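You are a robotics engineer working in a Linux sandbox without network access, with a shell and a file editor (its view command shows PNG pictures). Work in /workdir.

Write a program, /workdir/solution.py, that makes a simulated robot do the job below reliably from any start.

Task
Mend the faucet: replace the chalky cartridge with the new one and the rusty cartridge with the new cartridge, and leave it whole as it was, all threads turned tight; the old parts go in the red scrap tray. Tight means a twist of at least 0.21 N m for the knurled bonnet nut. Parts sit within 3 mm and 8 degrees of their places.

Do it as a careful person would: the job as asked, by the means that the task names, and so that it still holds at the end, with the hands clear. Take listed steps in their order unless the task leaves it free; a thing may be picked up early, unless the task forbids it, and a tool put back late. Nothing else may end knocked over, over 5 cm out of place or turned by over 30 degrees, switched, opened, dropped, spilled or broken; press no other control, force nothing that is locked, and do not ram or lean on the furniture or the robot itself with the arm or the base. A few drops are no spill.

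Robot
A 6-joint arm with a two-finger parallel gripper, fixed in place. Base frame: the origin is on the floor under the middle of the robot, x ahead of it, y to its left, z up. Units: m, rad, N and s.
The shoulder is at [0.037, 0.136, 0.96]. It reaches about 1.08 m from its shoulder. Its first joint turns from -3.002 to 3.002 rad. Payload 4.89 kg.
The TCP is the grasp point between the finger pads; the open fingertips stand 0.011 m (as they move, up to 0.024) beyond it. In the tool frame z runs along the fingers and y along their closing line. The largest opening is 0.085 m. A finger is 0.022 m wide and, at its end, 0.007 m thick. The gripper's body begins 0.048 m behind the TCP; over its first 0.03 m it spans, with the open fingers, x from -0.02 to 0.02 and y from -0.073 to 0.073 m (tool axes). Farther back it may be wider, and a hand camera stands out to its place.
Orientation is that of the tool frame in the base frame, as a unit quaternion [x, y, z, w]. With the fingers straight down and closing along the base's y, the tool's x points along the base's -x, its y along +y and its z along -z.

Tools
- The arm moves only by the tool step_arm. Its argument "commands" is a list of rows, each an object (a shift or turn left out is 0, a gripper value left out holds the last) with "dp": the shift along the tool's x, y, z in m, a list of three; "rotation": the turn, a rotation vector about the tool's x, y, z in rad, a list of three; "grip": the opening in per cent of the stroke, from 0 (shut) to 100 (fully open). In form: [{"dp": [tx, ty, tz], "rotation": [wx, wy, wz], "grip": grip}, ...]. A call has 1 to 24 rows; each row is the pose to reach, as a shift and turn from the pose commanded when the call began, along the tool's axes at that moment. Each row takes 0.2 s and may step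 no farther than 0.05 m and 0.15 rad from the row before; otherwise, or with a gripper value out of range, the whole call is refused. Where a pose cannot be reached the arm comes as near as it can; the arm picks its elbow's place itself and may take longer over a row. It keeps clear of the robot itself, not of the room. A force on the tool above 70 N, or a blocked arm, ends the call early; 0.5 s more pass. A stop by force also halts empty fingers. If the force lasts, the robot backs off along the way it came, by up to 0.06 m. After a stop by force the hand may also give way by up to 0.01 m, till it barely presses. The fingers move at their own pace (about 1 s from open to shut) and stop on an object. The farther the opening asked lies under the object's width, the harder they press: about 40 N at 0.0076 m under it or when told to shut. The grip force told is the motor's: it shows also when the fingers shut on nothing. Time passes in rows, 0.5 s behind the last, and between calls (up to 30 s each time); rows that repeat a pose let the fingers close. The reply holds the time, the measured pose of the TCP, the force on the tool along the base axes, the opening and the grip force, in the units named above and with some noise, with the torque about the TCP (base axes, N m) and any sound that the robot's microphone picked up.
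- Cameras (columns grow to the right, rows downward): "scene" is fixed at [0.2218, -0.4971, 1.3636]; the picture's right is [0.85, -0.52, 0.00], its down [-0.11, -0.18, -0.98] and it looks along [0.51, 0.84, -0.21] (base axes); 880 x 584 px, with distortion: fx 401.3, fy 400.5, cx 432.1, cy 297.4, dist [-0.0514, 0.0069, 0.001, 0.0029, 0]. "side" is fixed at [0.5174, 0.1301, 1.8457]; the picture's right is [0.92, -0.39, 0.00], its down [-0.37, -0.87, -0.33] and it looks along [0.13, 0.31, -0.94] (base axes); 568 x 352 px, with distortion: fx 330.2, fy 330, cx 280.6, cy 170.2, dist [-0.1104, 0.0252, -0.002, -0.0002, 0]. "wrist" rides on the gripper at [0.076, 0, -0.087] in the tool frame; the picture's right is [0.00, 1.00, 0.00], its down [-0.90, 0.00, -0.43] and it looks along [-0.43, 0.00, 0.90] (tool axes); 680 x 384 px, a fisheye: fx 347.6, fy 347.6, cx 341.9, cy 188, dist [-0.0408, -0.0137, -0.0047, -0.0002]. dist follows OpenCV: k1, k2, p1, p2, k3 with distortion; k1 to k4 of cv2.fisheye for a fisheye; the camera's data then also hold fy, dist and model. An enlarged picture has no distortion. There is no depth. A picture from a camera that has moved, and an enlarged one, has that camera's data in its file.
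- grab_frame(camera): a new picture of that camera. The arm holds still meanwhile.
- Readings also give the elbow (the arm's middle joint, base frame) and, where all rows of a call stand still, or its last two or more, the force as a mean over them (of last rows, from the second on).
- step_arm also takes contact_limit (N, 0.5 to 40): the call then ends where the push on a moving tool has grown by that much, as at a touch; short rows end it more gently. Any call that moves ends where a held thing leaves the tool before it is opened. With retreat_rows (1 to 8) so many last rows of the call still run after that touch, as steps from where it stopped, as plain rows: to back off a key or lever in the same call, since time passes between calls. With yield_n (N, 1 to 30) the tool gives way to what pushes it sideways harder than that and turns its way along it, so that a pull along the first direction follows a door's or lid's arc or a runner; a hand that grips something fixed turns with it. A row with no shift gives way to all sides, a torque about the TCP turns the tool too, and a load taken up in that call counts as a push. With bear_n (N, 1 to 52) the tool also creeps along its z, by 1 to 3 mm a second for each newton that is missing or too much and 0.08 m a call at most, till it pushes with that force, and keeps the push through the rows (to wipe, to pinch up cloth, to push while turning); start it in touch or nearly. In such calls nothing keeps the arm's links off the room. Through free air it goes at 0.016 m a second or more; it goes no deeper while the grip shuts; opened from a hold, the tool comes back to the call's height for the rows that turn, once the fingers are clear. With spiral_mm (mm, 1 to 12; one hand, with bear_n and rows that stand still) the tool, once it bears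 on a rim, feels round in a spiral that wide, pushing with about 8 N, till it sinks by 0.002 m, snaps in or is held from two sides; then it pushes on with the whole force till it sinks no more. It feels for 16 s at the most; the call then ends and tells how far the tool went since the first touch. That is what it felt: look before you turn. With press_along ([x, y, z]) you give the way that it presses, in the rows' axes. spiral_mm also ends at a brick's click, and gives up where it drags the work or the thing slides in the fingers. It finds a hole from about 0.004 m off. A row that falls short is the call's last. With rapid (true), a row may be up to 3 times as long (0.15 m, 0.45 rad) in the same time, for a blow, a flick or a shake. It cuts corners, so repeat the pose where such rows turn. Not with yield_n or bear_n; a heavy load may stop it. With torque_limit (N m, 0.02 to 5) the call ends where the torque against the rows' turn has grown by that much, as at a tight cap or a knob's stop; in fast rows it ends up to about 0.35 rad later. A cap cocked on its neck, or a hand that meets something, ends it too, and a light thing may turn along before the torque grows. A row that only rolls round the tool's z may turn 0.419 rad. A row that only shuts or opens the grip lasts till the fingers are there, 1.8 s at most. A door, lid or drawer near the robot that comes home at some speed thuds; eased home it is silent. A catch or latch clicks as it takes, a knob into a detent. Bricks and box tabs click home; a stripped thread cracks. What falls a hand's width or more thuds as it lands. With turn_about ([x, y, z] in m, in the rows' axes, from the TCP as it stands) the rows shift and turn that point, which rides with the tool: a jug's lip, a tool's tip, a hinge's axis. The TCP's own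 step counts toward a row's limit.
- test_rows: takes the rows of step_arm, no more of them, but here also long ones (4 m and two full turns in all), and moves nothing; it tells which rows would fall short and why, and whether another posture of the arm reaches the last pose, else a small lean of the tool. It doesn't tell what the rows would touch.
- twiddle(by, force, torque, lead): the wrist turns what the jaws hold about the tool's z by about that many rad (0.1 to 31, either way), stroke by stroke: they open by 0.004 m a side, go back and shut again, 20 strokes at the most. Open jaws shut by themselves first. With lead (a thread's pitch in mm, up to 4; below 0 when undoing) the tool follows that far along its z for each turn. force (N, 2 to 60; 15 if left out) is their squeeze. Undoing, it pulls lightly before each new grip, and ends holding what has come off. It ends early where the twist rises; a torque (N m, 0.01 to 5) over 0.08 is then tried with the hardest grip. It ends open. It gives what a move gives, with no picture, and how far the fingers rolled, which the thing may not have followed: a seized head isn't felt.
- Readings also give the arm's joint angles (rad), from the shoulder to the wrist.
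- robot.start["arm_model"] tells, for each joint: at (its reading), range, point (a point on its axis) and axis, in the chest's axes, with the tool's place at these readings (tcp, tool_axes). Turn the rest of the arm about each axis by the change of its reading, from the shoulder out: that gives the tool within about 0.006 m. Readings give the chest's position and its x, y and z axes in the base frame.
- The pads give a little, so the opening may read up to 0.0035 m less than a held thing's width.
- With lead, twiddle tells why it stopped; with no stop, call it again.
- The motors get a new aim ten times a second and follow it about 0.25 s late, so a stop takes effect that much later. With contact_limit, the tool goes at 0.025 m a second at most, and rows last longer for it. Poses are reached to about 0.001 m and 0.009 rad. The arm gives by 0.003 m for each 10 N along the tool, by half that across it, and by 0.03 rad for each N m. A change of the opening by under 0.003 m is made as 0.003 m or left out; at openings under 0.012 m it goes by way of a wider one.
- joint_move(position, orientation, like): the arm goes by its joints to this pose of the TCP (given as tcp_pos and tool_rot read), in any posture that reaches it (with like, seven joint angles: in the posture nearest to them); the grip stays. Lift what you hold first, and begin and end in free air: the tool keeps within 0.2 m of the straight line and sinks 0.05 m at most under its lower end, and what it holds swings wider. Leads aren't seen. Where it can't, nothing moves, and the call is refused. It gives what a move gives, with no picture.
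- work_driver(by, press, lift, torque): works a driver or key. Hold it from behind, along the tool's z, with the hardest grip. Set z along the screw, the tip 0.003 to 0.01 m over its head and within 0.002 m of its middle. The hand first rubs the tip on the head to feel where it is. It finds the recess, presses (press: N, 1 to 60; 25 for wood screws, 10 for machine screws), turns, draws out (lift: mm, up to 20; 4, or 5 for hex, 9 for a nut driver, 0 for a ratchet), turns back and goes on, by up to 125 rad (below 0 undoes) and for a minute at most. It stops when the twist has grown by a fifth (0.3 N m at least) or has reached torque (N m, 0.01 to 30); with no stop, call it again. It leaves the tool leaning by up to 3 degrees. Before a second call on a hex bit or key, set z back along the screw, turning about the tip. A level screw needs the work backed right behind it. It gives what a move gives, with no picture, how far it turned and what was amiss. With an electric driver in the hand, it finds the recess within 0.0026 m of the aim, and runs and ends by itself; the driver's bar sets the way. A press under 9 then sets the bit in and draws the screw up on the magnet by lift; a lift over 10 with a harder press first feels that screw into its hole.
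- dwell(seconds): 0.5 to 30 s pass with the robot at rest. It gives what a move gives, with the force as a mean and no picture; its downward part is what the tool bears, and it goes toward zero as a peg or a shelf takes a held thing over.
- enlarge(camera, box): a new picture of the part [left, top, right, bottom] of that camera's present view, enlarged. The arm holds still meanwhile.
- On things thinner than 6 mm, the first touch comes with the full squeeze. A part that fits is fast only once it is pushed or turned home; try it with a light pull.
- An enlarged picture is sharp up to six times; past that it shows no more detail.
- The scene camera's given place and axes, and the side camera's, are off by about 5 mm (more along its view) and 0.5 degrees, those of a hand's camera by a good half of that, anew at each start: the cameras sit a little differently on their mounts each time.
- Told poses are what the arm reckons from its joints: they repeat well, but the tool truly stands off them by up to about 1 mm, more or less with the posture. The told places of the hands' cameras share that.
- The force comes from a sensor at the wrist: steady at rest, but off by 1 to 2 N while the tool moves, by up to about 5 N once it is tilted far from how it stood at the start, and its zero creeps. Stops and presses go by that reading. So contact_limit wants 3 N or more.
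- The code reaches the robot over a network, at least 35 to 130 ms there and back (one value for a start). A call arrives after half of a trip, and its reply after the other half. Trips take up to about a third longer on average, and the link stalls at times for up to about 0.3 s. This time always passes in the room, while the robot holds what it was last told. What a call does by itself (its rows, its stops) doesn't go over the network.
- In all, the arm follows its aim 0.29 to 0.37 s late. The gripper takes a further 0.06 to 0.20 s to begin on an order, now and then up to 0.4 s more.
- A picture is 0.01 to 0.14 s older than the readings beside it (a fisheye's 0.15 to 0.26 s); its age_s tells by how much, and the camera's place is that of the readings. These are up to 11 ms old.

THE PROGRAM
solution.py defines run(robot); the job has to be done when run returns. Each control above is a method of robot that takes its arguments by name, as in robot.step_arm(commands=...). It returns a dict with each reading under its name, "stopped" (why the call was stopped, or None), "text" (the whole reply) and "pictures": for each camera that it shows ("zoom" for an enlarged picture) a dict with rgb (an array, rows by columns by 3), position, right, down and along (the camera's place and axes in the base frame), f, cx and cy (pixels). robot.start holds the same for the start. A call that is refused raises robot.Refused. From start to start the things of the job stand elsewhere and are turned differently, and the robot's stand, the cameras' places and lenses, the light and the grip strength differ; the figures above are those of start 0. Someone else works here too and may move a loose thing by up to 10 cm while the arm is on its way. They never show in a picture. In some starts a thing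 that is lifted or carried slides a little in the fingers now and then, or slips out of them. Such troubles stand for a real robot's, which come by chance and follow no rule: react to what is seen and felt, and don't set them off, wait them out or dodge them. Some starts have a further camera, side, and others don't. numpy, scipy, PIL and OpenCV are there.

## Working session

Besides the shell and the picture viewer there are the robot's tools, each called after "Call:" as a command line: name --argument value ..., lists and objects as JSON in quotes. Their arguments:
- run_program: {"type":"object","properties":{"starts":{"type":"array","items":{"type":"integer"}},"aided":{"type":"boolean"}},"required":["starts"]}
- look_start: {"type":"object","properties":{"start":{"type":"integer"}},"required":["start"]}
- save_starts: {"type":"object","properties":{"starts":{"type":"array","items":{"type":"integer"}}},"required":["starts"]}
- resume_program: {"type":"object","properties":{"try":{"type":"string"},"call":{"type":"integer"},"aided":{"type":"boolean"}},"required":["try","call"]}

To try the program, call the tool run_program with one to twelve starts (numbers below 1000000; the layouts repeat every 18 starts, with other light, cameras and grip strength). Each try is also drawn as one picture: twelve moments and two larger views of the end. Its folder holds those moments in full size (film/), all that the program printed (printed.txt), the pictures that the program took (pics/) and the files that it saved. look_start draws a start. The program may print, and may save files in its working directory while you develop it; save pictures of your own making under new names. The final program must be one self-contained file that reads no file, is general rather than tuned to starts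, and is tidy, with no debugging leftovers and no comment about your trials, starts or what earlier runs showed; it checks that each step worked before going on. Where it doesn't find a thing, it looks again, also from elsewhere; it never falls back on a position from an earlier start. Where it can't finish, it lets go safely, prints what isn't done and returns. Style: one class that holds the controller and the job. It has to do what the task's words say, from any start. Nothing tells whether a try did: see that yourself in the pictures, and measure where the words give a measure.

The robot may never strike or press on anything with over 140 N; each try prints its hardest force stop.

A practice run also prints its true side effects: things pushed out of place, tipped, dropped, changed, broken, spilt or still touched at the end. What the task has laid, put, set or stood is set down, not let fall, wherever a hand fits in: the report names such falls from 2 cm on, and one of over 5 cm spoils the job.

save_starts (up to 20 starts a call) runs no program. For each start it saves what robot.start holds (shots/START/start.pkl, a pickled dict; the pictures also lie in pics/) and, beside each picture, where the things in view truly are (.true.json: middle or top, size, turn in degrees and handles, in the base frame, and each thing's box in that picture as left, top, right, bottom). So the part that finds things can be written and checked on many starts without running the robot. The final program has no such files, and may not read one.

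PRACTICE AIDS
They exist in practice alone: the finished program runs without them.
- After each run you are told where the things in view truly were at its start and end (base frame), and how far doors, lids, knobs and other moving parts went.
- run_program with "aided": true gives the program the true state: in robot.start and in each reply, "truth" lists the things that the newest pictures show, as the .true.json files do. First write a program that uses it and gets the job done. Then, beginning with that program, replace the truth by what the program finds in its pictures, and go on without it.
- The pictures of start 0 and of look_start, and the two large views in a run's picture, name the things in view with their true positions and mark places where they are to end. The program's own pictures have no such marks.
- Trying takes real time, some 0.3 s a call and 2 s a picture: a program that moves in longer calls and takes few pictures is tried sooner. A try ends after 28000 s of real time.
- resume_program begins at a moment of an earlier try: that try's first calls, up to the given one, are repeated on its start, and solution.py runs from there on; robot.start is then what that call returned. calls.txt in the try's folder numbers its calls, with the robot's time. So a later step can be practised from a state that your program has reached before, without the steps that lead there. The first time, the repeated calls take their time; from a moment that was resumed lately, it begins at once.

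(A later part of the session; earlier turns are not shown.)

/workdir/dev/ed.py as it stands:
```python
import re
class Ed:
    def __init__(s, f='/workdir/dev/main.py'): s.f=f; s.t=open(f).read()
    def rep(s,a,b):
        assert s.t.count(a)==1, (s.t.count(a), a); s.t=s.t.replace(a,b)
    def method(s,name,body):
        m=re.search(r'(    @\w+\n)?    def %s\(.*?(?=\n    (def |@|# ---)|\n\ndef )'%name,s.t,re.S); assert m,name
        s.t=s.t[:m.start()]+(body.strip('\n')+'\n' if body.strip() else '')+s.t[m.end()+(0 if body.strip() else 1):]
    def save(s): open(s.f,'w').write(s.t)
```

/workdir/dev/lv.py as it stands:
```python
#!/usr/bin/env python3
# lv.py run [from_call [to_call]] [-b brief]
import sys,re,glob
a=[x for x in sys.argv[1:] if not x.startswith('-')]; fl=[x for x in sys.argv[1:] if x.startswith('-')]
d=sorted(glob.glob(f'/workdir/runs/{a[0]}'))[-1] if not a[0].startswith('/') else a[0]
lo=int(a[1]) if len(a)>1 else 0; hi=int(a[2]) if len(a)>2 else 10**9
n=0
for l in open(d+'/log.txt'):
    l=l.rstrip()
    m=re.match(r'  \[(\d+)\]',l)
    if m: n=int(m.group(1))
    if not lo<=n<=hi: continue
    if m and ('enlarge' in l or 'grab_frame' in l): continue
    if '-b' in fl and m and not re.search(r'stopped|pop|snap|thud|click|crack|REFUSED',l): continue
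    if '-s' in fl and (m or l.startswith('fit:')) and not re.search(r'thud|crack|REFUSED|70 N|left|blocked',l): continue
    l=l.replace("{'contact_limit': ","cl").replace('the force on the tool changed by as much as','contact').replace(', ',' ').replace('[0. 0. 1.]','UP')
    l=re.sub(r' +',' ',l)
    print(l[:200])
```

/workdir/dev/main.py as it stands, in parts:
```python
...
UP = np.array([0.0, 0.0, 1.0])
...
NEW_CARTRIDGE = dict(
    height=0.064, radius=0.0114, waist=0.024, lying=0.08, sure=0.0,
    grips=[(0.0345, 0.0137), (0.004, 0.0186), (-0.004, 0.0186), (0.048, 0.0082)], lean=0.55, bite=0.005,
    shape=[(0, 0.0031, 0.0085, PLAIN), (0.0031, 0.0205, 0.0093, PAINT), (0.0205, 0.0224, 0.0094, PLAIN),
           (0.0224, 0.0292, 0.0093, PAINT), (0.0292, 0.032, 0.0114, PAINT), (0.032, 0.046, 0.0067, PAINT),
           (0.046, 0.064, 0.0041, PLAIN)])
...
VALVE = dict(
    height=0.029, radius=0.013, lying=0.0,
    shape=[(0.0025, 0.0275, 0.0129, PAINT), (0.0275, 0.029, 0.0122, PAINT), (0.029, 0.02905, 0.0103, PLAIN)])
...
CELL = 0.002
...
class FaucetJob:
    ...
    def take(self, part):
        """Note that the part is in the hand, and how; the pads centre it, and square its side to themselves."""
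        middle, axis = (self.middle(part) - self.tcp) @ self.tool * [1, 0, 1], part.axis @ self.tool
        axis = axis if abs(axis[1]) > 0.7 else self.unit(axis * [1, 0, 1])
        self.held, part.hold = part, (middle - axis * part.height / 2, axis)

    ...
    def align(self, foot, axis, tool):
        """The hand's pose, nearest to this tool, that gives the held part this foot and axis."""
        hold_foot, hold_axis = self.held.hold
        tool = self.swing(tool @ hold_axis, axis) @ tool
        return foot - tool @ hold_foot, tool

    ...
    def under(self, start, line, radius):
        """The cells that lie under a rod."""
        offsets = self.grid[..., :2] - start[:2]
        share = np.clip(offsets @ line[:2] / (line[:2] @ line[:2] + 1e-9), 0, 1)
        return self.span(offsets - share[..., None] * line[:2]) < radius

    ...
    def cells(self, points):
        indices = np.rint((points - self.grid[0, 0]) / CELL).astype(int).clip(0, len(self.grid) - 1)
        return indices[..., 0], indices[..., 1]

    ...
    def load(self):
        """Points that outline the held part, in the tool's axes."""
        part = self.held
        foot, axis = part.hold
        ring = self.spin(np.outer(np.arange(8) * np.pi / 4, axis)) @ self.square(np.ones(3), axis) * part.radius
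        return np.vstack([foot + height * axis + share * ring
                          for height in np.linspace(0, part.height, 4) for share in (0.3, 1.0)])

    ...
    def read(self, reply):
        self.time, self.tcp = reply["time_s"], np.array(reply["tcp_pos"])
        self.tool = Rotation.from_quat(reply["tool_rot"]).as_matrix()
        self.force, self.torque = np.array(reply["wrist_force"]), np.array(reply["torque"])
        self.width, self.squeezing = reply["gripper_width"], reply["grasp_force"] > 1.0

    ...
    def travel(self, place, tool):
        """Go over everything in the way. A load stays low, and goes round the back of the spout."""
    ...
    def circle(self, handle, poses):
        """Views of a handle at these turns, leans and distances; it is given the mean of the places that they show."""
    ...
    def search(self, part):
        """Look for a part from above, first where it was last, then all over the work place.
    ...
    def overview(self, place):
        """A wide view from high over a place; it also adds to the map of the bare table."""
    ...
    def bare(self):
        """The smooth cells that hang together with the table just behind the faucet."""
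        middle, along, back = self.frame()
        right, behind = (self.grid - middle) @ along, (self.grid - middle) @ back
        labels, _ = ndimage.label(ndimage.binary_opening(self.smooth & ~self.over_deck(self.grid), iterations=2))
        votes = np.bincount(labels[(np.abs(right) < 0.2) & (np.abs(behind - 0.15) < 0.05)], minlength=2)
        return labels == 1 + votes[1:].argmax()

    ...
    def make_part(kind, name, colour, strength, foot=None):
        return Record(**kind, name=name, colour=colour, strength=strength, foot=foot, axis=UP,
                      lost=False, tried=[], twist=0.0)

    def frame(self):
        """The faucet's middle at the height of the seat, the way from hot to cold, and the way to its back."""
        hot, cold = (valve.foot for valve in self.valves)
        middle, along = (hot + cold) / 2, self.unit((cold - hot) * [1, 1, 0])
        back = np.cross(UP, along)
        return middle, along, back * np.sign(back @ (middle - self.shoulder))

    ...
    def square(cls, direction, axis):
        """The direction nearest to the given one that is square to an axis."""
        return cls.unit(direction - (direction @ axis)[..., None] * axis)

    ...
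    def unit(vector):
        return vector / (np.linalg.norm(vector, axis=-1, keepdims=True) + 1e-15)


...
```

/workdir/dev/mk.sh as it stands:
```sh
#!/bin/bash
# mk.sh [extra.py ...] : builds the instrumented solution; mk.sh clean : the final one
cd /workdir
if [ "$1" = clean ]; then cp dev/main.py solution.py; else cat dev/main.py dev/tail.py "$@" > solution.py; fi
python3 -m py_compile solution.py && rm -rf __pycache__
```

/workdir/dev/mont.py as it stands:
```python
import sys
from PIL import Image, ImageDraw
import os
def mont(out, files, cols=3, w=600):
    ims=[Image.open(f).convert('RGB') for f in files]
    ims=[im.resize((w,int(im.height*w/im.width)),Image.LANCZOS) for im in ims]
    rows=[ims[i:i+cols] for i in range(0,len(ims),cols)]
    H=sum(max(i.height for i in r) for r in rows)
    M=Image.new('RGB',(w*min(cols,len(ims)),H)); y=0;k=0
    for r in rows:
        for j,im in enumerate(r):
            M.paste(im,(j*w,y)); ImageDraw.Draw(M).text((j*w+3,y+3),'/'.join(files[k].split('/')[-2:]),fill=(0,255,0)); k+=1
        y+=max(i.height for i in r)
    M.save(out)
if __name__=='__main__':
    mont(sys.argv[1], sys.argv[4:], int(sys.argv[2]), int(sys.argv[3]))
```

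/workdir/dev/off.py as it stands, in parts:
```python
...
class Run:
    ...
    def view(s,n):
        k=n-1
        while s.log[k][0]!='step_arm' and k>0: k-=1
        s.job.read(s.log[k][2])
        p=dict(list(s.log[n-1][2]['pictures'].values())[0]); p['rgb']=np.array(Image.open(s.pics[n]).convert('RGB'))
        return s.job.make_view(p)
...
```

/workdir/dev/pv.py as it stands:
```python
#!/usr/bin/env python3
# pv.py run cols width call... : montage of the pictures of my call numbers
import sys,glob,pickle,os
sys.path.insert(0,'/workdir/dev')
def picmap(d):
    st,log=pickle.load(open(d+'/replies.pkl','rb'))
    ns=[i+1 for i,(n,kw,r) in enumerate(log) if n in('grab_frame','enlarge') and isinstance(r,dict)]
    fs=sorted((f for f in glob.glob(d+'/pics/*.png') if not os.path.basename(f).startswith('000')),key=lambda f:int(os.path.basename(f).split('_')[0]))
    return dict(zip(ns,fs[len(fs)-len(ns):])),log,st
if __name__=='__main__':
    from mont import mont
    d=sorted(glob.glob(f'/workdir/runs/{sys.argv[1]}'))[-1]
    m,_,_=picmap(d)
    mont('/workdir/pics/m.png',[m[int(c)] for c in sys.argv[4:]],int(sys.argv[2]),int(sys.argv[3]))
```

```bash
cd /workdir/dev && cat > t11.py <<'EOF'
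from off import *
from main import *
import re,os
def rebuild(name):
    r=Run(name); j=r.job; txt=open(r.d+'/log.txt').read()
    ms=list(re.finditer(r'^pick new cartridge \[(.*?)\] \[(.*?)\]\n(?:.*\n)*?plan_placing: \[(.*?)\] UP z\[(.*?)\] x\[(.*?)\]',txt,re.M))
    ms=[m for m in ms if abs(float(m[2].split()[2]))<0.5]
    if not ms: return
    m=ms[0]; n=int(re.findall(r'^  \[(\d+)\]',txt[:m.end()],re.M)[-1])
    tr=[t for k in range(60) if isinstance(r.log[k][2],dict) for t in r.log[k][2].get('truth',[])]
    j.seat=0.8245
    for s in('hot','cold'):
        f=np.array([*[t for t in tr if t['name']==s+' handle'][0]['centre'][:2],j.seat])
        v=j.make_part(VALVE,s,'brass',.3,f); j.valves.append(v); j.parts.append(v)
    steps=np.arange(-0.6,0.6,CELL); j.grid=np.stack(np.meshgrid(steps,steps,0.0,indexing='ij'),-1)[:,:,0]+j.frame()[0]; j.smooth=np.zeros(j.grid.shape[:2],bool)
    side='cold' if 'take_off_handle == cold' in txt[:m.start()] else 'hot'
    n0=int(re.search(r'take_off_handle == %s valve call (\d+)'%side,txt)[1])
    for k in range(n0,n):
        if r.log[k-1][0]=='grab_frame':
            v=r.view(k); j.travel=lambda *a:None; j.grip=lambda *a:None; j.shoot=lambda:v; j.overview(j.frame()[0])
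    del j.travel
    p=j.make_part(NEW_CARTRIDGE,'nc','blue',.15,np.array(m[1].split(),float)); p.axis=j.unit(np.array(m[2].split(),float)); p.valve=j.valves[0]
    j.read(r.log[n-2][2]); j.take(p); j.read(r.log[n-1][2]); j.aim=j.tcp,j.tool
    z,x=(j.unit(np.array(m[k].split(),float)) for k in(4,5)); x=j.square(x,z); tool=np.stack([x,np.cross(z,x),z],-1); foot=np.array(m[3].split(),float)
    def go():
        out=[]; j.follow=lambda poses,**k: out.extend(poses); j.travel(*j.align(foot+0.04*UP,UP,tool))
        return np.array([(a+j.load()@b.T)[:,2].min()-0.76 for a,b in out])
    a=go(); im=j.bare().copy()
    j.smooth|=j.under(p.foot,p.height*p.axis,p.radius+MARG); b=go()
    print(name,n,'%.2f'%((p.foot-j.frame()[0])@j.frame()[1]),(a[::2]*100).round().astype(int),(b[::2]*100).round().astype(int))
    img=np.dstack([im,j.bare(),j.bare()]).astype(np.uint8)*200; img[j.cells(foot)]=(255,0,0); cv2.circle(img,tuple(int(c) for c in j.cells(foot)[::-1]),4,(255,0,0),-1)
    Image.fromarray(img[::-1,::-1]).save(f'/workdir/pics/b_{name}.png'); return f'/workdir/pics/b_{name}.png'
MARG=0.02
fs=[rebuild(f'032_start{k}') for k in (700,701,702,703,704,706,707,708,709,710,711)]
from mont import mont; mont('/workdir/pics/m.png',[f for f in fs if f][:8],4,380)
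EOF
python3 t11.py
```

```text
Traceback (most recent call last):
AttributeError: '_idat' object has no attribute 'fileno'

During handling of the above exception, another exception occurred:

Traceback (most recent call last):
  File "/workdir/dev/t11.py", line 35, in <module>
    from mont import mont; mont('/workdir/pics/m.png',[f for f in fs if f][:8],4,380)
                           ~~~~^^^^^^^^^^^^^^^^^^^^^^^^^^^^^^^^^^^^^^^^^^^^^^^^^^^^^^
  File "/workdir/dev/mont.py", line 14, in mont
    M.save(out)
    ~~~~~~^^^^^
ValueError: cannot write empty image
```

View /workdir/pics/m.png

```bash
cd /workdir/dev && grep -E "^pick new|^plan_placing" ../runs/032_start703/log.txt | cut -c1-140 | head -14; sed -i 's/\\\] UP z/\\] \\[0. 0. 1.\\] z/' t11.py; python3 t11.py 2>&1 | tail -14
```

```text
plan_placing: [0.6857 0.5084 0.7607] [0. 0. 1.] z[ 0.0004  0.0002 -1.    ] x[-0.8799 -0.4752 -0.0005]
plan_placing: [0.5177 0.4204 0.8207] [0. 0. 1.] z[ 0.0022  0.0002 -1.    ] x[0.9957 0.0925 0.0022]
plan_placing: [0.8457 0.1844 0.7647] [0. 0. 1.] z[-0.0017  0.001  -1.    ] x[-0.8514  0.5244  0.002 ]
pick new cartridge [0.4492 0.571  0.7727] [0. 0. 1.]
plan_placing: [0.5753 0.4222 0.825 ] [0. 0. 1.] z[ 0.0004  0.0001 -1.    ] x[-0.9723 -0.2339 -0.0004]
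plan_placing: [0.5759 0.4222 0.8515] [0. 0. 1.] z[-0.0019 -0.0005 -1.    ] x[-0.9727 -0.2319  0.002 ]
plan_placing: [0.6857 0.5164 0.7607] [0. 0. 1.] z[-0.0035 -0.0019 -1.    ] x[-0.8799 -0.4752  0.004 ]
plan_placing: [0.7737 0.2924 0.8207] [0. 0. 1.] z[ 0.0021 -0.0004 -1.    ] x[ 0.9828 -0.1845  0.0022]
plan_placing: [0.8777 0.1324 0.7647] [0. 0. 1.] z[-0.0039  0.0012 -1.    ] x[-0.9581  0.2865  0.0041]
pick new cartridge [0.4175 0.6445 0.7702] [-0.7369  0.6709  0.0827]
plan_placing: [0.5097 0.7164 0.7607] [0. 0. 1.] z[-0.0298  0.6358 -0.7713] x[ 0.0361 -0.7704 -0.6365]
032_start700 481 -0.38 [ 3  7  9  8  8  7  7  9 10 12 13 14 15 18 18 18 17 15 13 11 10] [ 3  7  9  8  8  7  7  9 10 12 13 14 15 18 18 18 17 15 13 11 10]
032_start701 483 -0.30 [ 3  6  7  7  6  7  8 10 12 14 15 17 18 20 20 20 18 13  9  8  8  7  7  7  7  4] [ 1  3  4  7  7  8 10 12 14 16 18 19 20 20 19 16 11  8  8  8  7  7  7  6]
032_start702 461 -0.36 [3 6 8 8 7 6 5 3 4] [3 6 6 5 4 3 2 4]
032_start703 467 -0.37 [3 6 8 8 8 8 7 7 5] [2 6 8 8 8 8 7 7 5]
032_start704 461 -0.35 [3 7 9 8 7 7 7 5 4] [3 6 4 2 2 2 3 4]
032_start706 468 -0.29 [ 2  6  8  7  6  7  7  7  9 10] [ 2  6  8  7  6  7  7  8 10]
032_start707 197 -0.33 [ 3  6  8  8  8  8  8  7  7  9 10] [ 2  5  8  8  8  8  8  7  7  8 10]
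032_start708 499 -0.29 [ 4  7 11 14 18 21 25 28 32 35 38 42 45 49 52 56 59 59 60 60 58 54 48 41 33 26 19 13  8  7  8 13 20 31 31 28 25 22 18 15 12  9  6  9  9  8  8  8  7  7  7  6  6  6  5  5  5  4  4] [ 4  7 11 14 18 21 25 28 32 35 38 42 45 49 52 56 59 59 60 60 58 54 48 41 33 26 19 13  8  7  8 13 20 31 31 28 25 22 18 15 12  9  6  9  9  8  8  8  7  7  7  6  6  6  5  5  5  4  4]
032_start709 202 -0.36 [ 2  6  9 13 17 24 30 35 38 36 33 29 25 21 18 14 10] [ 2  6  9 13 17 24 30 35 38 36 33 29 25 21 18 14 10]
032_start710 460 -0.27 [ 3  6  8  8  8  7  7  8 10] [ 2  5  8  8  8  7  7  8 10]
032_start711 495 -0.36 [ 3  6  9 13 19 26 32 37 37 36 31 25 22 18 14 10  6] [ 3  6  9 13 19 26 32 37 37 36 31 25 22 18 14 10  6]
```

View /workdir/pics/m.png

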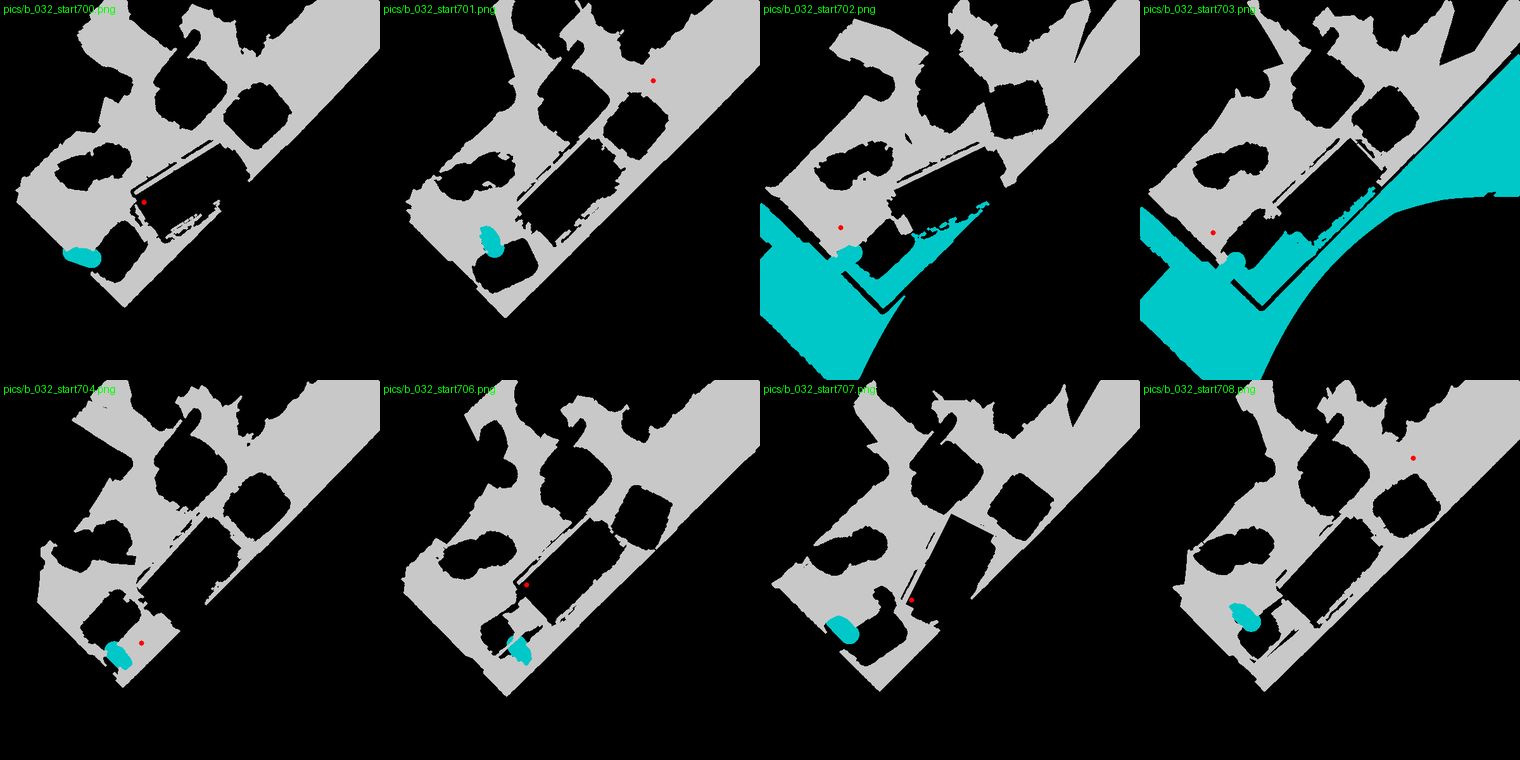

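```bash
cd /workdir/dev && python3 lv.py 032_start708 498 506 | grep -v "^fit:" | cut -c1-170 | tail -22; python3 lv.py 032_start709 201 207 | grep -v "^fit:" | cut -c1-170 | tail -14; cat > t12.py <<'EOF'
import glob,pickle,numpy as np,sys
from scipy.spatial.transform import Rotation as R
for d in sorted(glob.glob(f'/workdir/runs/{sys.argv[1]}_start*')):
    st,log=pickle.load(open(d+'/replies.pkl','rb')); prev=st; out=[]
    for n,(nm,kw,r) in enumerate(log[:1000],1):
        if nm!='step_arm' or not isinstance(r,dict): continue
        if prev['grasp_force']>1 and prev['gripper_width']>0.005 and 'dp' in kw['commands'][0]:
            T=R.from_quat(prev['tool_rot']).as_matrix(); z=max((np.array(prev['tcp_pos'])+T@c['dp'])[2] for c in kw['commands'])
            if z>0.985: out.append((n,round(float(z),2),prev['gripper_width']))
        prev=r
    print(d[-8:],out)
EOF
python3 t12.py 032
```

```text
 [498] t1036 2r g0 p[0.6996 0.5124 0.7905] q6 -2.477 F[1.2 0.2 6.9] Tz0.03 w0.0188
 [499] t1038 5r cl40} p[0.698 0.5113 0.7977] q6 -2.485 F[0.7 0.2 -1.0] Tz-0.02 w0.0188
plan_grasp: new cartridge [0.701 0.4137 0.8182] z[-0.0001 -0. -1. ] y[-0.2989 0.9543 0. ] w0.0137 useful True cost 0.00
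plan_placing: [0.701 0.4137 0.7598] UP z[-0.4448 0.7763 -0.4466] x[-0.222 0.3875 0.8947]
TRUTH new cartridge [0.689 0.43 0.826] yaw 127.0 tilt 42
TRUTH new cartridge [0.274 0.747 0.856] yaw -114.0 tilt 0
 [500] t1045 24r p[0.7097 0.423 0.8252] q6 0.014 F[0.1 -0.6 -0.3] Tz-0.04 w0.0188
 [501] t1048 10r p[0.7103 0.3965 0.8227] q6 0.775 F[0.1 -0.4 -0.1] Tz-0.05 w0.0188
 [502] t1052 18r cl4} p[0.7103 0.3967 0.7874] q6 0.775 F[0.4 -1.0 0.3] Tz-0.03 w0.0188
 [503] t1055 23r cl3.5} p[0.7104 0.3968 0.7828] q6 0.775 F[0.5 -0.6 1.0] Tz-0.03 w0.0188 stopped in row 11: contact was asked; the commanded pose now lies on the r
 [504] t1056 2r g41 p[0.7103 0.3968 0.7828] q6 0.775 F[-0.2 -0.9 0.5] Tz-0.08 w0.0344
 [505] t1058 4r p[0.7094 0.3964 0.8281] q6 0.778 F[0.2 -0.9 -0.2] Tz-0.09 w0.0344
fit_cartridge == cold valve call 505
locate new cartridge [0.7002 0.414 0.7598] UP
plan_grasp: new cartridge [0.7002 0.414 0.8182] z[-0.0001 -0. -1. ] y[-0.2989 0.9543 0. ] w0.0137 useful True cost 0.00
 [506] t1060 2r g100 p[0.7094 0.3965 0.8279] q6 0.778 F[0.1 -0.9 -0.2] Tz-0.09 w0.0852
 [201] t417 2r g0 p[0.4493 0.7104 0.7887] q6 2.276 F[-1.0 -0.5 1.2] Tz0.05 w0.0186
 [202] t418 4r cl40} p[0.4492 0.7102 0.7991] q6 2.276 F[-0.6 -1.1 -0.8] Tz0.04 w0.0186
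plan_grasp: new cartridge [0.407 0.6307 0.8787] z[-0.0001 0. -1. ] y[ 0.023 0.9997 -0. ] w0.0137 useful True cost 0.02
plan_placing: [0.407 0.6307 0.8203] UP z[-0.8707 0.1787 -0.4583] x[-0.4489 0.0921 0.8888]
TRUTH new cartridge [0.407 0.631 0.895] yaw 0.0 tilt 3
TRUTH new cartridge [0.101 0.756 0.772] yaw 134.0 tilt 85
 [203] t425 20r p[0.4243 0.6268 0.8852] q6 0.464 F[1.8 0.7 0.4] Tz0.14 w0.0186
 [204] t429 19r cl4} p[0.4241 0.6269 0.849] q6 0.464 F[2.1 0.5 1.0] Tz0.16 w0.0186
 [205] t432 23r cl3.5} p[0.4241 0.627 0.8425] q6 0.464 F[2.0 0.4 1.4] Tz0.12 w0.0186 stopped in row 13: contact was asked; the commanded pose now lies on the r
 [206] t434 2r g41 p[0.4241 0.627 0.8425] q6 0.464 F[1.8 0.3 1.1] Tz0.11 w0.0346
 [207] t435 4r p[0.4242 0.6269 0.8879] q6 0.464 F[1.7 0.5 0.7] Tz0.11 w0.0346
fit_cartridge == hot valve call 207
locate new cartridge [0.407 0.6304 0.8203] UP
plan_grasp: new cartridge [0.407 0.6304 0.8787] z[-0.0001 0. -1. ] y[ 0.023 0.9997 -0. ] w0.0137 useful True cost 0.02
start700 []
start701 []
start702 []
start703 []
start704 []
start705 []
start706 []
start707 []
start708 []
start709 []
start710 []
start711 []
```

```bash
cd /workdir/dev && python3 - <<'EOF'
import re,sys,json,glob
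sys.path.insert(0,'.')
from pv import picmap
from mont import mont
fs=[]
for run in ('032_start709','032_start707'):
    d='/workdir/runs/'+run; m,log,st=picmap(d); txt=open(d+'/log.txt').read()
    ns=sorted({int(x) for x in re.findall(r'^fit: \[(\d+)\] new cartridge',txt,re.M)})
    ns=[n for n in ns if n<80 and log[n-1][0]=='enlarge']; print(run,ns)
    conf=[n for n in ns if log[n-2][0]=='step_arm']
    fs+=[m[n] for n in conf[:2]]+[m[n-3] for n in conf[:2] if n-3 in m]
mont('/workdir/pics/m.png',fs,4,390)
tr=[t for t in log[5][2].get('truth',[])] or [t for x in log[:60] for t in x[2].get('truth',[])]
print({json.dumps({k:v for k,v in t.items() if k not in('box','centre','yaw')})[:200] for x in log[:70] for t in x[2].get('truth',[]) if 'new' in t['name']})
EOF
```

```text
032_start709 [29, 30, 31, 32, 33, 34, 35, 43, 47, 48, 49, 50, 51, 52, 53, 60]
032_start707 [31, 32, 33, 34, 35, 36, 37, 43, 48, 49, 50, 51, 52, 53, 54, 60]
{'{"name": "new cartridge", "size": [0.023, 0.023, 0.064], "tilt": 85, "foot_top_z": [0.757, 0.786]}', '{"name": "new cartridge", "size": [0.023, 0.023, 0.064], "tilt": 85, "foot_top_z": [0.755, 0.788]}'}
```

View /workdir/pics/m.png

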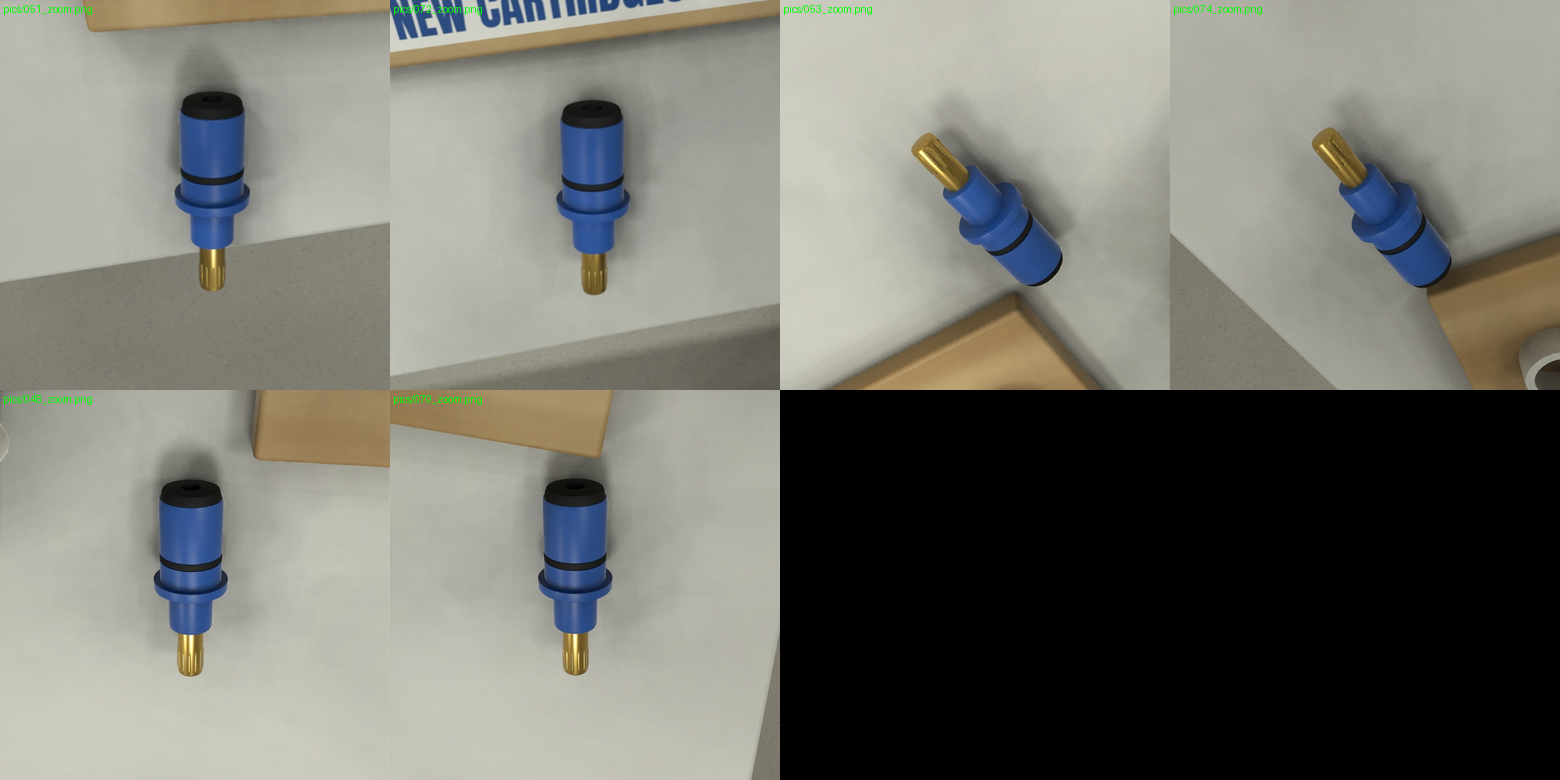

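```bash
cd /workdir/dev && cat > e15.py <<'EOF'
from ed import Ed
e=Ed()
e.t=e.t.replace("except (RuntimeError, self.robot.Refused) as trouble:","except self.mishaps as trouble:")
e.rep('''        self.robot = robot
''','''        self.robot = robot
        self.mishaps = RuntimeError, ValueError, robot.Refused
''')
e.save()
EOF
python3 e15.py; cp main.py main_v9.py; ./mk.sh clean; cd ..; cmp solution.py dev/main.py && awk 'length>120' solution.py | wc -l; grep -n "open(\|truth\|pickle\|print(" solution.py; python3 - <<'EOF'
import ast,re
s=open('/workdir/solution.py').read(); t=ast.parse(s)
c=[n for n in t.body if isinstance(n,ast.ClassDef)]; print(len(c),'class')
print('unused methods',[f.name for f in c[0].body if isinstance(f,ast.FunctionDef) and len(re.findall(r'\b'+f.name+r'\b',s))<2])
names=[x.id for n in t.body if isinstance(n,ast.Assign) for tt in n.targets for x in ast.walk(tt) if isinstance(x,ast.Name)]
print('unused consts',[n for n in names if len(re.findall(r'\b'+n+r'\b',s))<2])
for f in c[0].body:
    if isinstance(f,ast.FunctionDef):
        st={x.id for x in ast.walk(f) if isinstance(x,ast.Name) and isinstance(x.ctx,ast.Store)}; ld={x.id for x in ast.walk(f) if isinstance(x,ast.Name) and isinstance(x.ctx,ast.Load)}
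        u=st-ld-{'_'}
        if u: print(f.name,u)
EOF
```

```text
0
109:        print("Not done: " + "; ".join(goal for goal, _, _ in steps) if steps else "The faucet is mended.")
119:                print(f"Trouble while trying to {goal}: {trouble}")
134:                print(f"Trouble while recovering: {trouble}")
1 class
unused methods ['__init__']
unused consts []
relief {'along'}
map_table {'back'}
```

Call:
run_program --starts '[1008,1009,1010,1011,1012,1013,1014,1015,1016,1017,1018,1019]'

```text
start 1008: the program ran to its end; ended at 1421 s after 695 calls; force stops 0; side effects: none; picture: runs/033_start1008/film.png
truly, at the start (base frame, m): demonstration faucet middle [0.655, 0.356, 0.849], turned -64.0 degrees; new cartridge middle [0.394, 0.588, 0.804], turned 143.0 degrees; new cartridge middle [0.437, 0.688, 0.772], turned 40.0 degrees; hot handle middle [0.61, 0.448, 0.86], turned -64.0 degrees; cold handle middle [0.7, 0.265, 0.86], turned -64.0 degrees; scrap top [0.902, 0.147, 0.764], turned -73.0 degrees
truly, at the end (base frame, m): demonstration faucet middle [0.655, 0.355, 0.849], turned -64.0 degrees; new cartridge middle [0.611, 0.447, 0.856], turned -98.0 degrees; new cartridge middle [0.699, 0.263, 0.856], turned 85.0 degrees; hot handle middle [0.61, 0.447, 0.86], turned -64.0 degrees; cold handle middle [0.699, 0.263, 0.86], turned -64.0 degrees; chalky cartridge middle [0.891, 0.156, 0.796], turned -79.0 degrees; rusty cartridge middle [0.895, 0.099, 0.796], turned -78.0 degrees; scrap top [0.902, 0.147, 0.764], turned -73.0 degrees
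truly, parts that move: desk sign back leaf turns from -20 (shut) to 0 (open) degrees: 0 at the start, 0 to 0 on the way, 0 at the end; kit box left lid wing turns from 90 (shut) to 0 (open) degrees: 0 at the start, 0 to 0 on the way, 0 at the end; kit box lid turns from 90 (shut) to 0 (open) degrees: -0 at the start, -0 to -0 on the way, -0 at the end; kit box lid flap turns from 90 (shut) to 0 (open) degrees: -0 at the start, -0 to -0 on the way, -0 at the end
Trouble while trying to fit the new hot cartridge: the new cartridge slipped out
The faucet is mended.

start 1009: the program ran to its end; ended at 1297 s after 634 calls; force stops 0; side effects: none; picture: runs/033_start1009/film.png
truly, at the start (base frame, m): demonstration faucet middle [0.645, 0.348, 0.849], turned -47.0 degrees; new cartridge middle [0.394, 0.665, 0.772], turned 48.0 degrees; new cartridge middle [0.449, 0.57, 0.804], turned -147.0 degrees; hot handle middle [0.575, 0.422, 0.86], turned -47.0 degrees; cold handle middle [0.715, 0.274, 0.86], turned -47.0 degrees; scrap top [0.865, 0.172, 0.764], turned -52.0 degrees
truly, at the end (base frame, m): demonstration faucet middle [0.645, 0.347, 0.849], turned -46.0 degrees; new cartridge middle [0.715, 0.273, 0.856], turned -17.0 degrees; new cartridge middle [0.575, 0.421, 0.856], turned 168.0 degrees; hot handle middle [0.575, 0.421, 0.86], turned -47.0 degrees; cold handle middle [0.715, 0.273, 0.86], turned -48.0 degrees; chalky cartridge middle [0.845, 0.18, 0.796], turned -77.0 degrees; rusty cartridge middle [0.877, 0.127, 0.796], turned -61.0 degrees; scrap top [0.865, 0.172, 0.764], turned -52.0 degrees
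truly, parts that move: desk sign back leaf turns from -20 (shut) to 0 (open) degrees: 0 at the start, 0 to 0 on the way, 0 at the end; kit box left lid wing turns from 90 (shut) to 0 (open) degrees: 0 at the start, 0 to 0 on the way, 0 at the end
The faucet is mended.

start 1010: the program ran to its end; ended at 1292 s after 647 calls; force stops 0; side effects: none; picture: runs/033_start1010/film.png
truly, at the start (base frame, m): demonstration faucet middle [0.334, 0.672, 0.849], turned -42.0 degrees; new cartridge middle [0.055, 0.888, 0.772], turned -21.0 degrees; new cartridge middle [0.153, 0.913, 0.804], turned 80.0 degrees; hot handle middle [0.258, 0.741, 0.86], turned -42.0 degrees; cold handle middle [0.409, 0.604, 0.86], turned -42.0 degrees; scrap top [0.529, 0.464, 0.764], turned -48.0 degrees
truly, at the end (base frame, m): demonstration faucet middle [0.334, 0.672, 0.849], turned -42.0 degrees; new cartridge middle [0.41, 0.603, 0.856], turned 20.0 degrees; new cartridge middle [0.259, 0.74, 0.856], turned 110.0 degrees; hot handle middle [0.258, 0.74, 0.86], turned -43.0 degrees; cold handle middle [0.41, 0.603, 0.86], turned -42.0 degrees; chalky cartridge middle [0.513, 0.463, 0.796], turned -74.0 degrees; rusty cartridge middle [0.542, 0.416, 0.796], turned -57.0 degrees; scrap top [0.529, 0.464, 0.764], turned -48.0 degrees; red scrap tray middle [0.529, 0.464, 0.772], turned -48.0 degrees; grey tailpiece middle [0.813, 0.474, 0.82], turned 135.0 degrees; grey union nut middle [0.813, 0.474, 0.801], turned -45.0 degrees; grey pipe union middle [0.813, 0.474, 0.782], turned -45.0 degrees; blue parts tray middle [0.629, 0.665, 0.77], turned -43.0 degrees; spare tailpiece o-ring middle [0.873, 0.4, 0.791], turned -45.0 degrees; spare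 tailpiece middle [0.873, 0.4, 0.776], turned -45.0 degrees
truly, parts that move: desk sign back leaf turns from -20 (shut) to 0 (open) degrees: 0 at the start, 0 to 0 on the way, 0 at the end
The faucet is mended.

start 1011: the program ran to its end; ended at 1298 s after 629 calls; force stops 0; side effects: none; picture: runs/033_start1011/film.png
truly, at the start (base frame, m): demonstration faucet middle [0.274, 0.626, 0.849], turned -45.0 degrees; new cartridge middle [0.114, 0.771, 0.804], turned -63.0 degrees; new cartridge middle [0.035, 0.78, 0.804], turned -169.0 degrees; hot handle middle [0.202, 0.698, 0.86], turned -45.0 degrees; cold handle middle [0.347, 0.555, 0.86], turned -45.0 degrees; scrap top [0.495, 0.398, 0.764], turned -50.0 degrees; red scrap tray middle [0.495, 0.398, 0.772], turned -50.0 degrees; grey tailpiece middle [0.742, 0.403, 0.82], turned 135.0 degrees; grey union nut middle [0.742, 0.403, 0.801], turned -45.0 degrees
truly, at the end (base frame, m): demonstration faucet middle [0.274, 0.626, 0.849], turned -45.0 degrees; new cartridge middle [0.202, 0.698, 0.856], turned -49.0 degrees; new cartridge middle [0.347, 0.554, 0.856], turned 161.0 degrees; hot handle middle [0.202, 0.698, 0.86], turned -45.0 degrees; cold handle middle [0.347, 0.554, 0.86], turned -44.0 degrees; chalky cartridge middle [0.508, 0.366, 0.796], turned -90.0 degrees; rusty cartridge middle [0.475, 0.41, 0.796], turned -59.0 degrees; scrap top [0.495, 0.398, 0.764], turned -50.0 degrees; red scrap tray middle [0.495, 0.398, 0.772], turned -50.0 degrees; blue parts tray middle [0.559, 0.594, 0.77], turned -43.0 degrees; grey tailpiece middle [0.742, 0.403, 0.82], turned 135.0 degrees; grey union nut middle [0.742, 0.403, 0.801], turned -45.0 degrees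; grey pipe union middle [0.742, 0.403, 0.782], turned -45.0 degrees; wooden dowel middle [0.672, 0.636, 0.764], turned -39.0 degrees; spare tailpiece o-ring middle [0.803, 0.329, 0.791], turned -45.0 degrees
truly, parts that move: desk sign back leaf turns from -20 (shut) to 0 (open) degrees: 0 at the start, 0 to 0 on the way, 0 at the end
The faucet is mended.

start 1012: the program ran to its end; ended at 1290 s after 646 calls; force stops 0; side effects: none; picture: runs/033_start1012/film.png
truly, at the start (base frame, m): demonstration faucet middle [0.293, 0.613, 0.849], turned -46.0 degrees; new cartridge middle [0.039, 0.841, 0.804], turned -18.0 degrees; new cartridge middle [0.03, 0.764, 0.772], turned -55.0 degrees; hot handle middle [0.222, 0.687, 0.86], turned -46.0 degrees; cold handle middle [0.363, 0.54, 0.86], turned -46.0 degrees; scrap top [0.456, 0.385, 0.764], turned -25.0 degrees; red scrap tray middle [0.456, 0.385, 0.772], turned -25.0 degrees; grey tailpiece middle [0.742, 0.403, 0.82], turned 135.0 degrees; grey union nut middle [0.742, 0.403, 0.801], turned -45.0 degrees; grey pipe union middle [0.742, 0.403, 0.782], turned -45.0 degrees; spare tailpiece o-ring middle [0.803, 0.329, 0.791], turned -45.0 degrees; spare tailpiece middle [0.803, 0.329, 0.776], turned -45.0 degrees
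truly, at the end (base frame, m): demonstration faucet middle [0.292, 0.613, 0.849], turned -46.0 degrees; new cartridge middle [0.222, 0.687, 0.856], turned -17.0 degrees; new cartridge middle [0.363, 0.54, 0.856], turned -99.0 degrees; hot handle middle [0.222, 0.687, 0.86], turned -46.0 degrees; cold handle middle [0.363, 0.54, 0.86], turned -46.0 degrees; chalky cartridge middle [0.429, 0.381, 0.796], turned -76.0 degrees; rusty cartridge middle [0.484, 0.353, 0.796], turned -76.0 degrees; scrap top [0.456, 0.385, 0.764], turned -25.0 degrees
truly, parts that move: desk sign back leaf turns from -20 (shut) to 0 (open) degrees: 0 at the start, 0 to 0 on the way, 0 at the end
The faucet is mended.

start 1013: the program ran to its end; ended at 1352 s after 685 calls; force stops 0; side effects: none; picture: runs/033_start1013/film.png
truly, at the start (base frame, m): demonstration faucet middle [0.663, 0.341, 0.849], turned -27.0 degrees; new cartridge middle [0.575, 0.544, 0.772], turned 126.0 degrees; new cartridge middle [0.483, 0.681, 0.772], turned 24.0 degrees; hot handle middle [0.572, 0.387, 0.86], turned -27.0 degrees; cold handle middle [0.754, 0.295, 0.86], turned -27.0 degrees; scrap top [0.857, 0.12, 0.764], turned -39.0 degrees; plywood cartridge holder middle [0.453, 0.571, 0.772], turned -56.0 degrees
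truly, at the end (base frame, m): demonstration faucet middle [0.663, 0.341, 0.849], turned -27.0 degrees; new cartridge middle [0.754, 0.296, 0.856], turned 70.0 degrees; new cartridge middle [0.572, 0.387, 0.856], turned -5.0 degrees; hot handle middle [0.572, 0.387, 0.86], turned -26.0 degrees; cold handle middle [0.754, 0.295, 0.86], turned -27.0 degrees; chalky cartridge middle [0.827, 0.122, 0.796], turned -56.0 degrees; rusty cartridge middle [0.875, 0.077, 0.796], turned -42.0 degrees; scrap top [0.857, 0.12, 0.764], turned -39.0 degrees
truly, parts that move: desk sign back leaf turns from -20 (shut) to 0 (open) degrees: 0 at the start, 0 to 0 on the way, 0 at the end
The faucet is mended.

start 1014: the program ran to its end; ended at 1609 s after 776 calls; force stops 0; side effects: none; picture: runs/033_start1014/film.png
truly, at the start (base frame, m): demonstration faucet middle [0.349, 0.678, 0.849], turned -43.0 degrees; new cartridge middle [0.206, 0.949, 0.772], turned -33.0 degrees; new cartridge middle [0.176, 0.809, 0.804], turned -114.0 degrees; hot handle middle [0.274, 0.747, 0.86], turned -43.0 degrees; cold handle middle [0.424, 0.609, 0.86], turned -43.0 degrees; scrap top [0.547, 0.438, 0.764], turned -57.0 degrees
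truly, at the end (base frame, m): demonstration faucet middle [0.348, 0.677, 0.849], turned -43.0 degrees; new cartridge middle [0.423, 0.608, 0.856], turned 100.0 degrees; new cartridge middle [0.273, 0.746, 0.856], turned -114.0 degrees; hot handle middle [0.273, 0.746, 0.86], turned -44.0 degrees; cold handle middle [0.423, 0.608, 0.86], turned -43.0 degrees; chalky cartridge middle [0.557, 0.402, 0.796], turned -73.0 degrees; rusty cartridge middle [0.524, 0.449, 0.796], turned -58.0 degrees; scrap top [0.548, 0.438, 0.764], turned -57.0 degrees
truly, parts that move: desk sign back leaf turns from -20 (shut) to 0 (open) degrees: 0 at the start, 0 to 0 on the way, 0 at the end; white ball valve handle turns from 90 (shut) to 0 (open) degrees: 0 at the start, 0 to 0 on the way, 0 at the end
Trouble while trying to fit the new cold cartridge: the fingers met something
Trouble while trying to fit the new cold cartridge: the fingers met something
Trouble while trying to fit the new cold cartridge: the fingers met something
Trouble while trying to fit the new cold cartridge: the fingers met something
The faucet is mended.

start 1015: the program ran to its end; ended at 1527 s after 706 calls; force stops 0; side effects: none; picture: runs/033_start1015/film.png
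truly, at the start (base frame, m): demonstration faucet middle [0.335, 0.614, 0.849], turned -46.0 degrees; new cartridge middle [0.106, 0.93, 0.772], turned 13.0 degrees; new cartridge middle [0.101, 0.756, 0.772], turned 134.0 degrees; hot handle middle [0.265, 0.688, 0.86], turned -46.0 degrees; cold handle middle [0.405, 0.54, 0.86], turned -46.0 degrees; scrap top [0.538, 0.377, 0.764], turned -29.0 degrees
truly, at the end (base frame, m): demonstration faucet middle [0.335, 0.614, 0.849], turned -46.0 degrees; new cartridge middle [0.405, 0.54, 0.856], turned -97.0 degrees; new cartridge middle [0.264, 0.688, 0.856], turned -167.0 degrees; hot handle middle [0.264, 0.688, 0.86], turned -46.0 degrees; cold handle middle [0.405, 0.54, 0.86], turned -46.0 degrees; chalky cartridge middle [0.51, 0.378, 0.796], turned -76.0 degrees; rusty cartridge middle [0.567, 0.342, 0.796], turned -76.0 degrees; scrap top [0.538, 0.377, 0.764], turned -29.0 degrees
truly, parts that move: desk sign back leaf turns from -20 (shut) to 0 (open) degrees: 0 at the start, 0 to 0 on the way, 0 at the end; kit box left side turns from 90 (shut) to 0 (open) degrees: -0 at the start, -0 to -0 on the way, -0 at the end; kit box lid turns from 90 (shut) to 0 (open) degrees: -0 at the start, -0 to -0 on the way, -0 at the end; kit box lid flap turns from 90 (shut) to 0 (open) degrees: -0 at the start, -0 to -0 on the way, -0 at the end
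Trouble while trying to fit the new cold cartridge: the new cartridge slipped out
The faucet is mended.

start 1016: the program ran to its end; ended at 1472 s after 711 calls; force stops 0; side effects: none; picture: runs/033_start1016/film.png
truly, at the start (base frame, m): demonstration faucet middle [0.657, 0.375, 0.849], turned -47.0 degrees; new cartridge middle [0.469, 0.575, 0.804], turned 20.0 degrees; new cartridge middle [0.399, 0.505, 0.772], turned 157.0 degrees; hot handle middle [0.587, 0.449, 0.86], turned -47.0 degrees; cold handle middle [0.727, 0.3, 0.86], turned -47.0 degrees; scrap top [0.897, 0.143, 0.764], turned -73.0 degrees
truly, at the end (base frame, m): demonstration faucet middle [0.656, 0.375, 0.849], turned -47.0 degrees; new cartridge middle [0.587, 0.449, 0.856], turned -10.0 degrees; new cartridge middle [0.726, 0.3, 0.856], turned -116.0 degrees; hot handle middle [0.587, 0.449, 0.86], turned -47.0 degrees; cold handle middle [0.726, 0.3, 0.86], turned -47.0 degrees; chalky cartridge middle [0.88, 0.162, 0.796], turned -76.0 degrees; rusty cartridge middle [0.885, 0.107, 0.796], turned -62.0 degrees; scrap top [0.897, 0.143, 0.764], turned -73.0 degrees
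truly, parts that move: desk sign back leaf turns from -20 (shut) to 0 (open) degrees: 0 at the start, 0 to 0 on the way, 0 at the end; kit box left back ear turns from 90 (shut) to 0 (open) degrees: -0 at the start, -0 to -0 on the way, -0 at the end; kit box left lid wing turns from 90 (shut) to 0 (open) degrees: 0 at the start, 0 to 0 on the way, 0 at the end; kit box left side turns from 90 (shut) to 0 (open) degrees: -0 at the start, -0 to -0 on the way, -0 at the end; kit box left front ear turns from 90 (shut) to 0 (open) degrees: -0 at the start, -0 to -0 on the way, -0 at the end
Trouble while trying to put on the cold handle: missed the cold handle
The faucet is mended.

start 1017: the program ran to its end; ended at 1343 s after 656 calls; force stops 0; side effects: none; picture: runs/033_start1017/film.png
truly, at the start (base frame, m): demonstration faucet middle [0.339, 0.659, 0.849], turned -54.0 degrees; new cartridge middle [0.2, 0.877, 0.804], turned -27.0 degrees; new cartridge middle [0.065, 0.939, 0.772], turned -109.0 degrees; hot handle middle [0.278, 0.741, 0.86], turned -54.0 degrees; cold handle middle [0.4, 0.577, 0.86], turned -54.0 degrees; scrap top [0.541, 0.464, 0.764], turned -70.0 degrees
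truly, at the end (base frame, m): demonstration faucet middle [0.339, 0.659, 0.849], turned -54.0 degrees; new cartridge middle [0.278, 0.741, 0.856], turned -57.0 degrees; new cartridge middle [0.399, 0.576, 0.856], turned -112.0 degrees; hot handle middle [0.278, 0.741, 0.86], turned -54.0 degrees; cold handle middle [0.399, 0.576, 0.86], turned -54.0 degrees; chalky cartridge middle [0.543, 0.431, 0.796], turned -83.0 degrees; rusty cartridge middle [0.523, 0.488, 0.796], turned -69.0 degrees; scrap top [0.541, 0.464, 0.764], turned -70.0 degrees
truly, parts that move: kit box lid flap turns from 90 (shut) to 0 (open) degrees: -0 at the start, -0 to -0 on the way, -0 at the end; desk sign back leaf turns from -20 (shut) to 0 (open) degrees: 0 at the start, 0 to 0 on the way, 0 at the end; white ball valve handle turns from 90 (shut) to 0 (open) degrees: 0 at the start, 0 to 0 on the way, 0 at the end
The faucet is mended.

start 1018: the program ran to its end; ended at 1420 s after 691 calls; force stops 0; side effects: none; picture: runs/033_start1018/film.png
truly, at the start (base frame, m): demonstration faucet middle [0.423, 0.596, 0.849], turned -41.0 degrees; new cartridge middle [0.187, 0.919, 0.772], turned 42.0 degrees; new cartridge middle [0.205, 0.777, 0.792], turned -35.0 degrees; hot handle middle [0.347, 0.663, 0.86], turned -41.0 degrees; cold handle middle [0.5, 0.529, 0.86], turned -41.0 degrees; scrap top [0.663, 0.396, 0.764], turned -17.0 degrees; plywood cartridge holder middle [0.245, 0.814, 0.772], turned -48.0 degrees
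truly, at the end (base frame, m): demonstration faucet middle [0.423, 0.595, 0.849], turned -41.0 degrees; new cartridge middle [0.5, 0.528, 0.856], turned 42.0 degrees; new cartridge middle [0.346, 0.663, 0.856], turned -80.0 degrees; hot handle middle [0.347, 0.663, 0.86], turned -42.0 degrees; cold handle middle [0.5, 0.528, 0.86], turned -42.0 degrees; chalky cartridge middle [0.636, 0.393, 0.796], turned -71.0 degrees; rusty cartridge middle [0.7, 0.364, 0.796], turned -53.0 degrees; scrap top [0.663, 0.396, 0.764], turned -17.0 degrees
truly, parts that move: desk sign back leaf turns from -20 (shut) to 0 (open) degrees: 0 at the start, 0 to 0 on the way, 0 at the end; kit box lid flap turns from 90 (shut) to 0 (open) degrees: -0 at the start, -0 to -0 on the way, -0 at the end; white ball valve handle turns from 90 (shut) to 0 (open) degrees: 0 at the start, 0 to 0 on the way, 0 at the end
Trouble while trying to take off the cold handle: no ground under the cold handle where it was expected
Trouble while recovering: no ground under the cold handle where it was expected
The faucet is mended.

start 1019: the program ran to its end; ended at 1295 s after 641 calls; force stops 0; side effects: none; picture: runs/033_start1019/film.png
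truly, at the start (base frame, m): demonstration faucet middle [0.332, 0.592, 0.849], turned -37.0 degrees; new cartridge middle [0.119, 0.856, 0.804], turned 75.0 degrees; new cartridge middle [0.221, 0.8, 0.804], turned -10.0 degrees; hot handle middle [0.25, 0.652, 0.86], turned -37.0 degrees; cold handle middle [0.414, 0.531, 0.86], turned -37.0 degrees; scrap top [0.556, 0.393, 0.764], turned -23.0 degrees; red scrap tray middle [0.556, 0.393, 0.772], turned -23.0 degrees
truly, at the end (base frame, m): demonstration faucet middle [0.332, 0.591, 0.849], turned -37.0 degrees; new cartridge middle [0.414, 0.529, 0.856], turned 45.0 degrees; new cartridge middle [0.25, 0.653, 0.856], turned -25.0 degrees; hot handle middle [0.25, 0.652, 0.86], turned -37.0 degrees; cold handle middle [0.414, 0.53, 0.86], turned -37.0 degrees; chalky cartridge middle [0.528, 0.392, 0.796], turned -67.0 degrees; rusty cartridge middle [0.589, 0.364, 0.796], turned -51.0 degrees; scrap top [0.556, 0.393, 0.764], turned -23.0 degrees
truly, parts that move: desk sign back leaf turns from -20 (shut) to 0 (open) degrees: 0 at the start, 0 to 0 on the way, 0 at the end; kit box left side turns from 90 (shut) to 0 (open) degrees: -0 at the start, -0 to -0 on the way, -0 at the end
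The faucet is mended.
```

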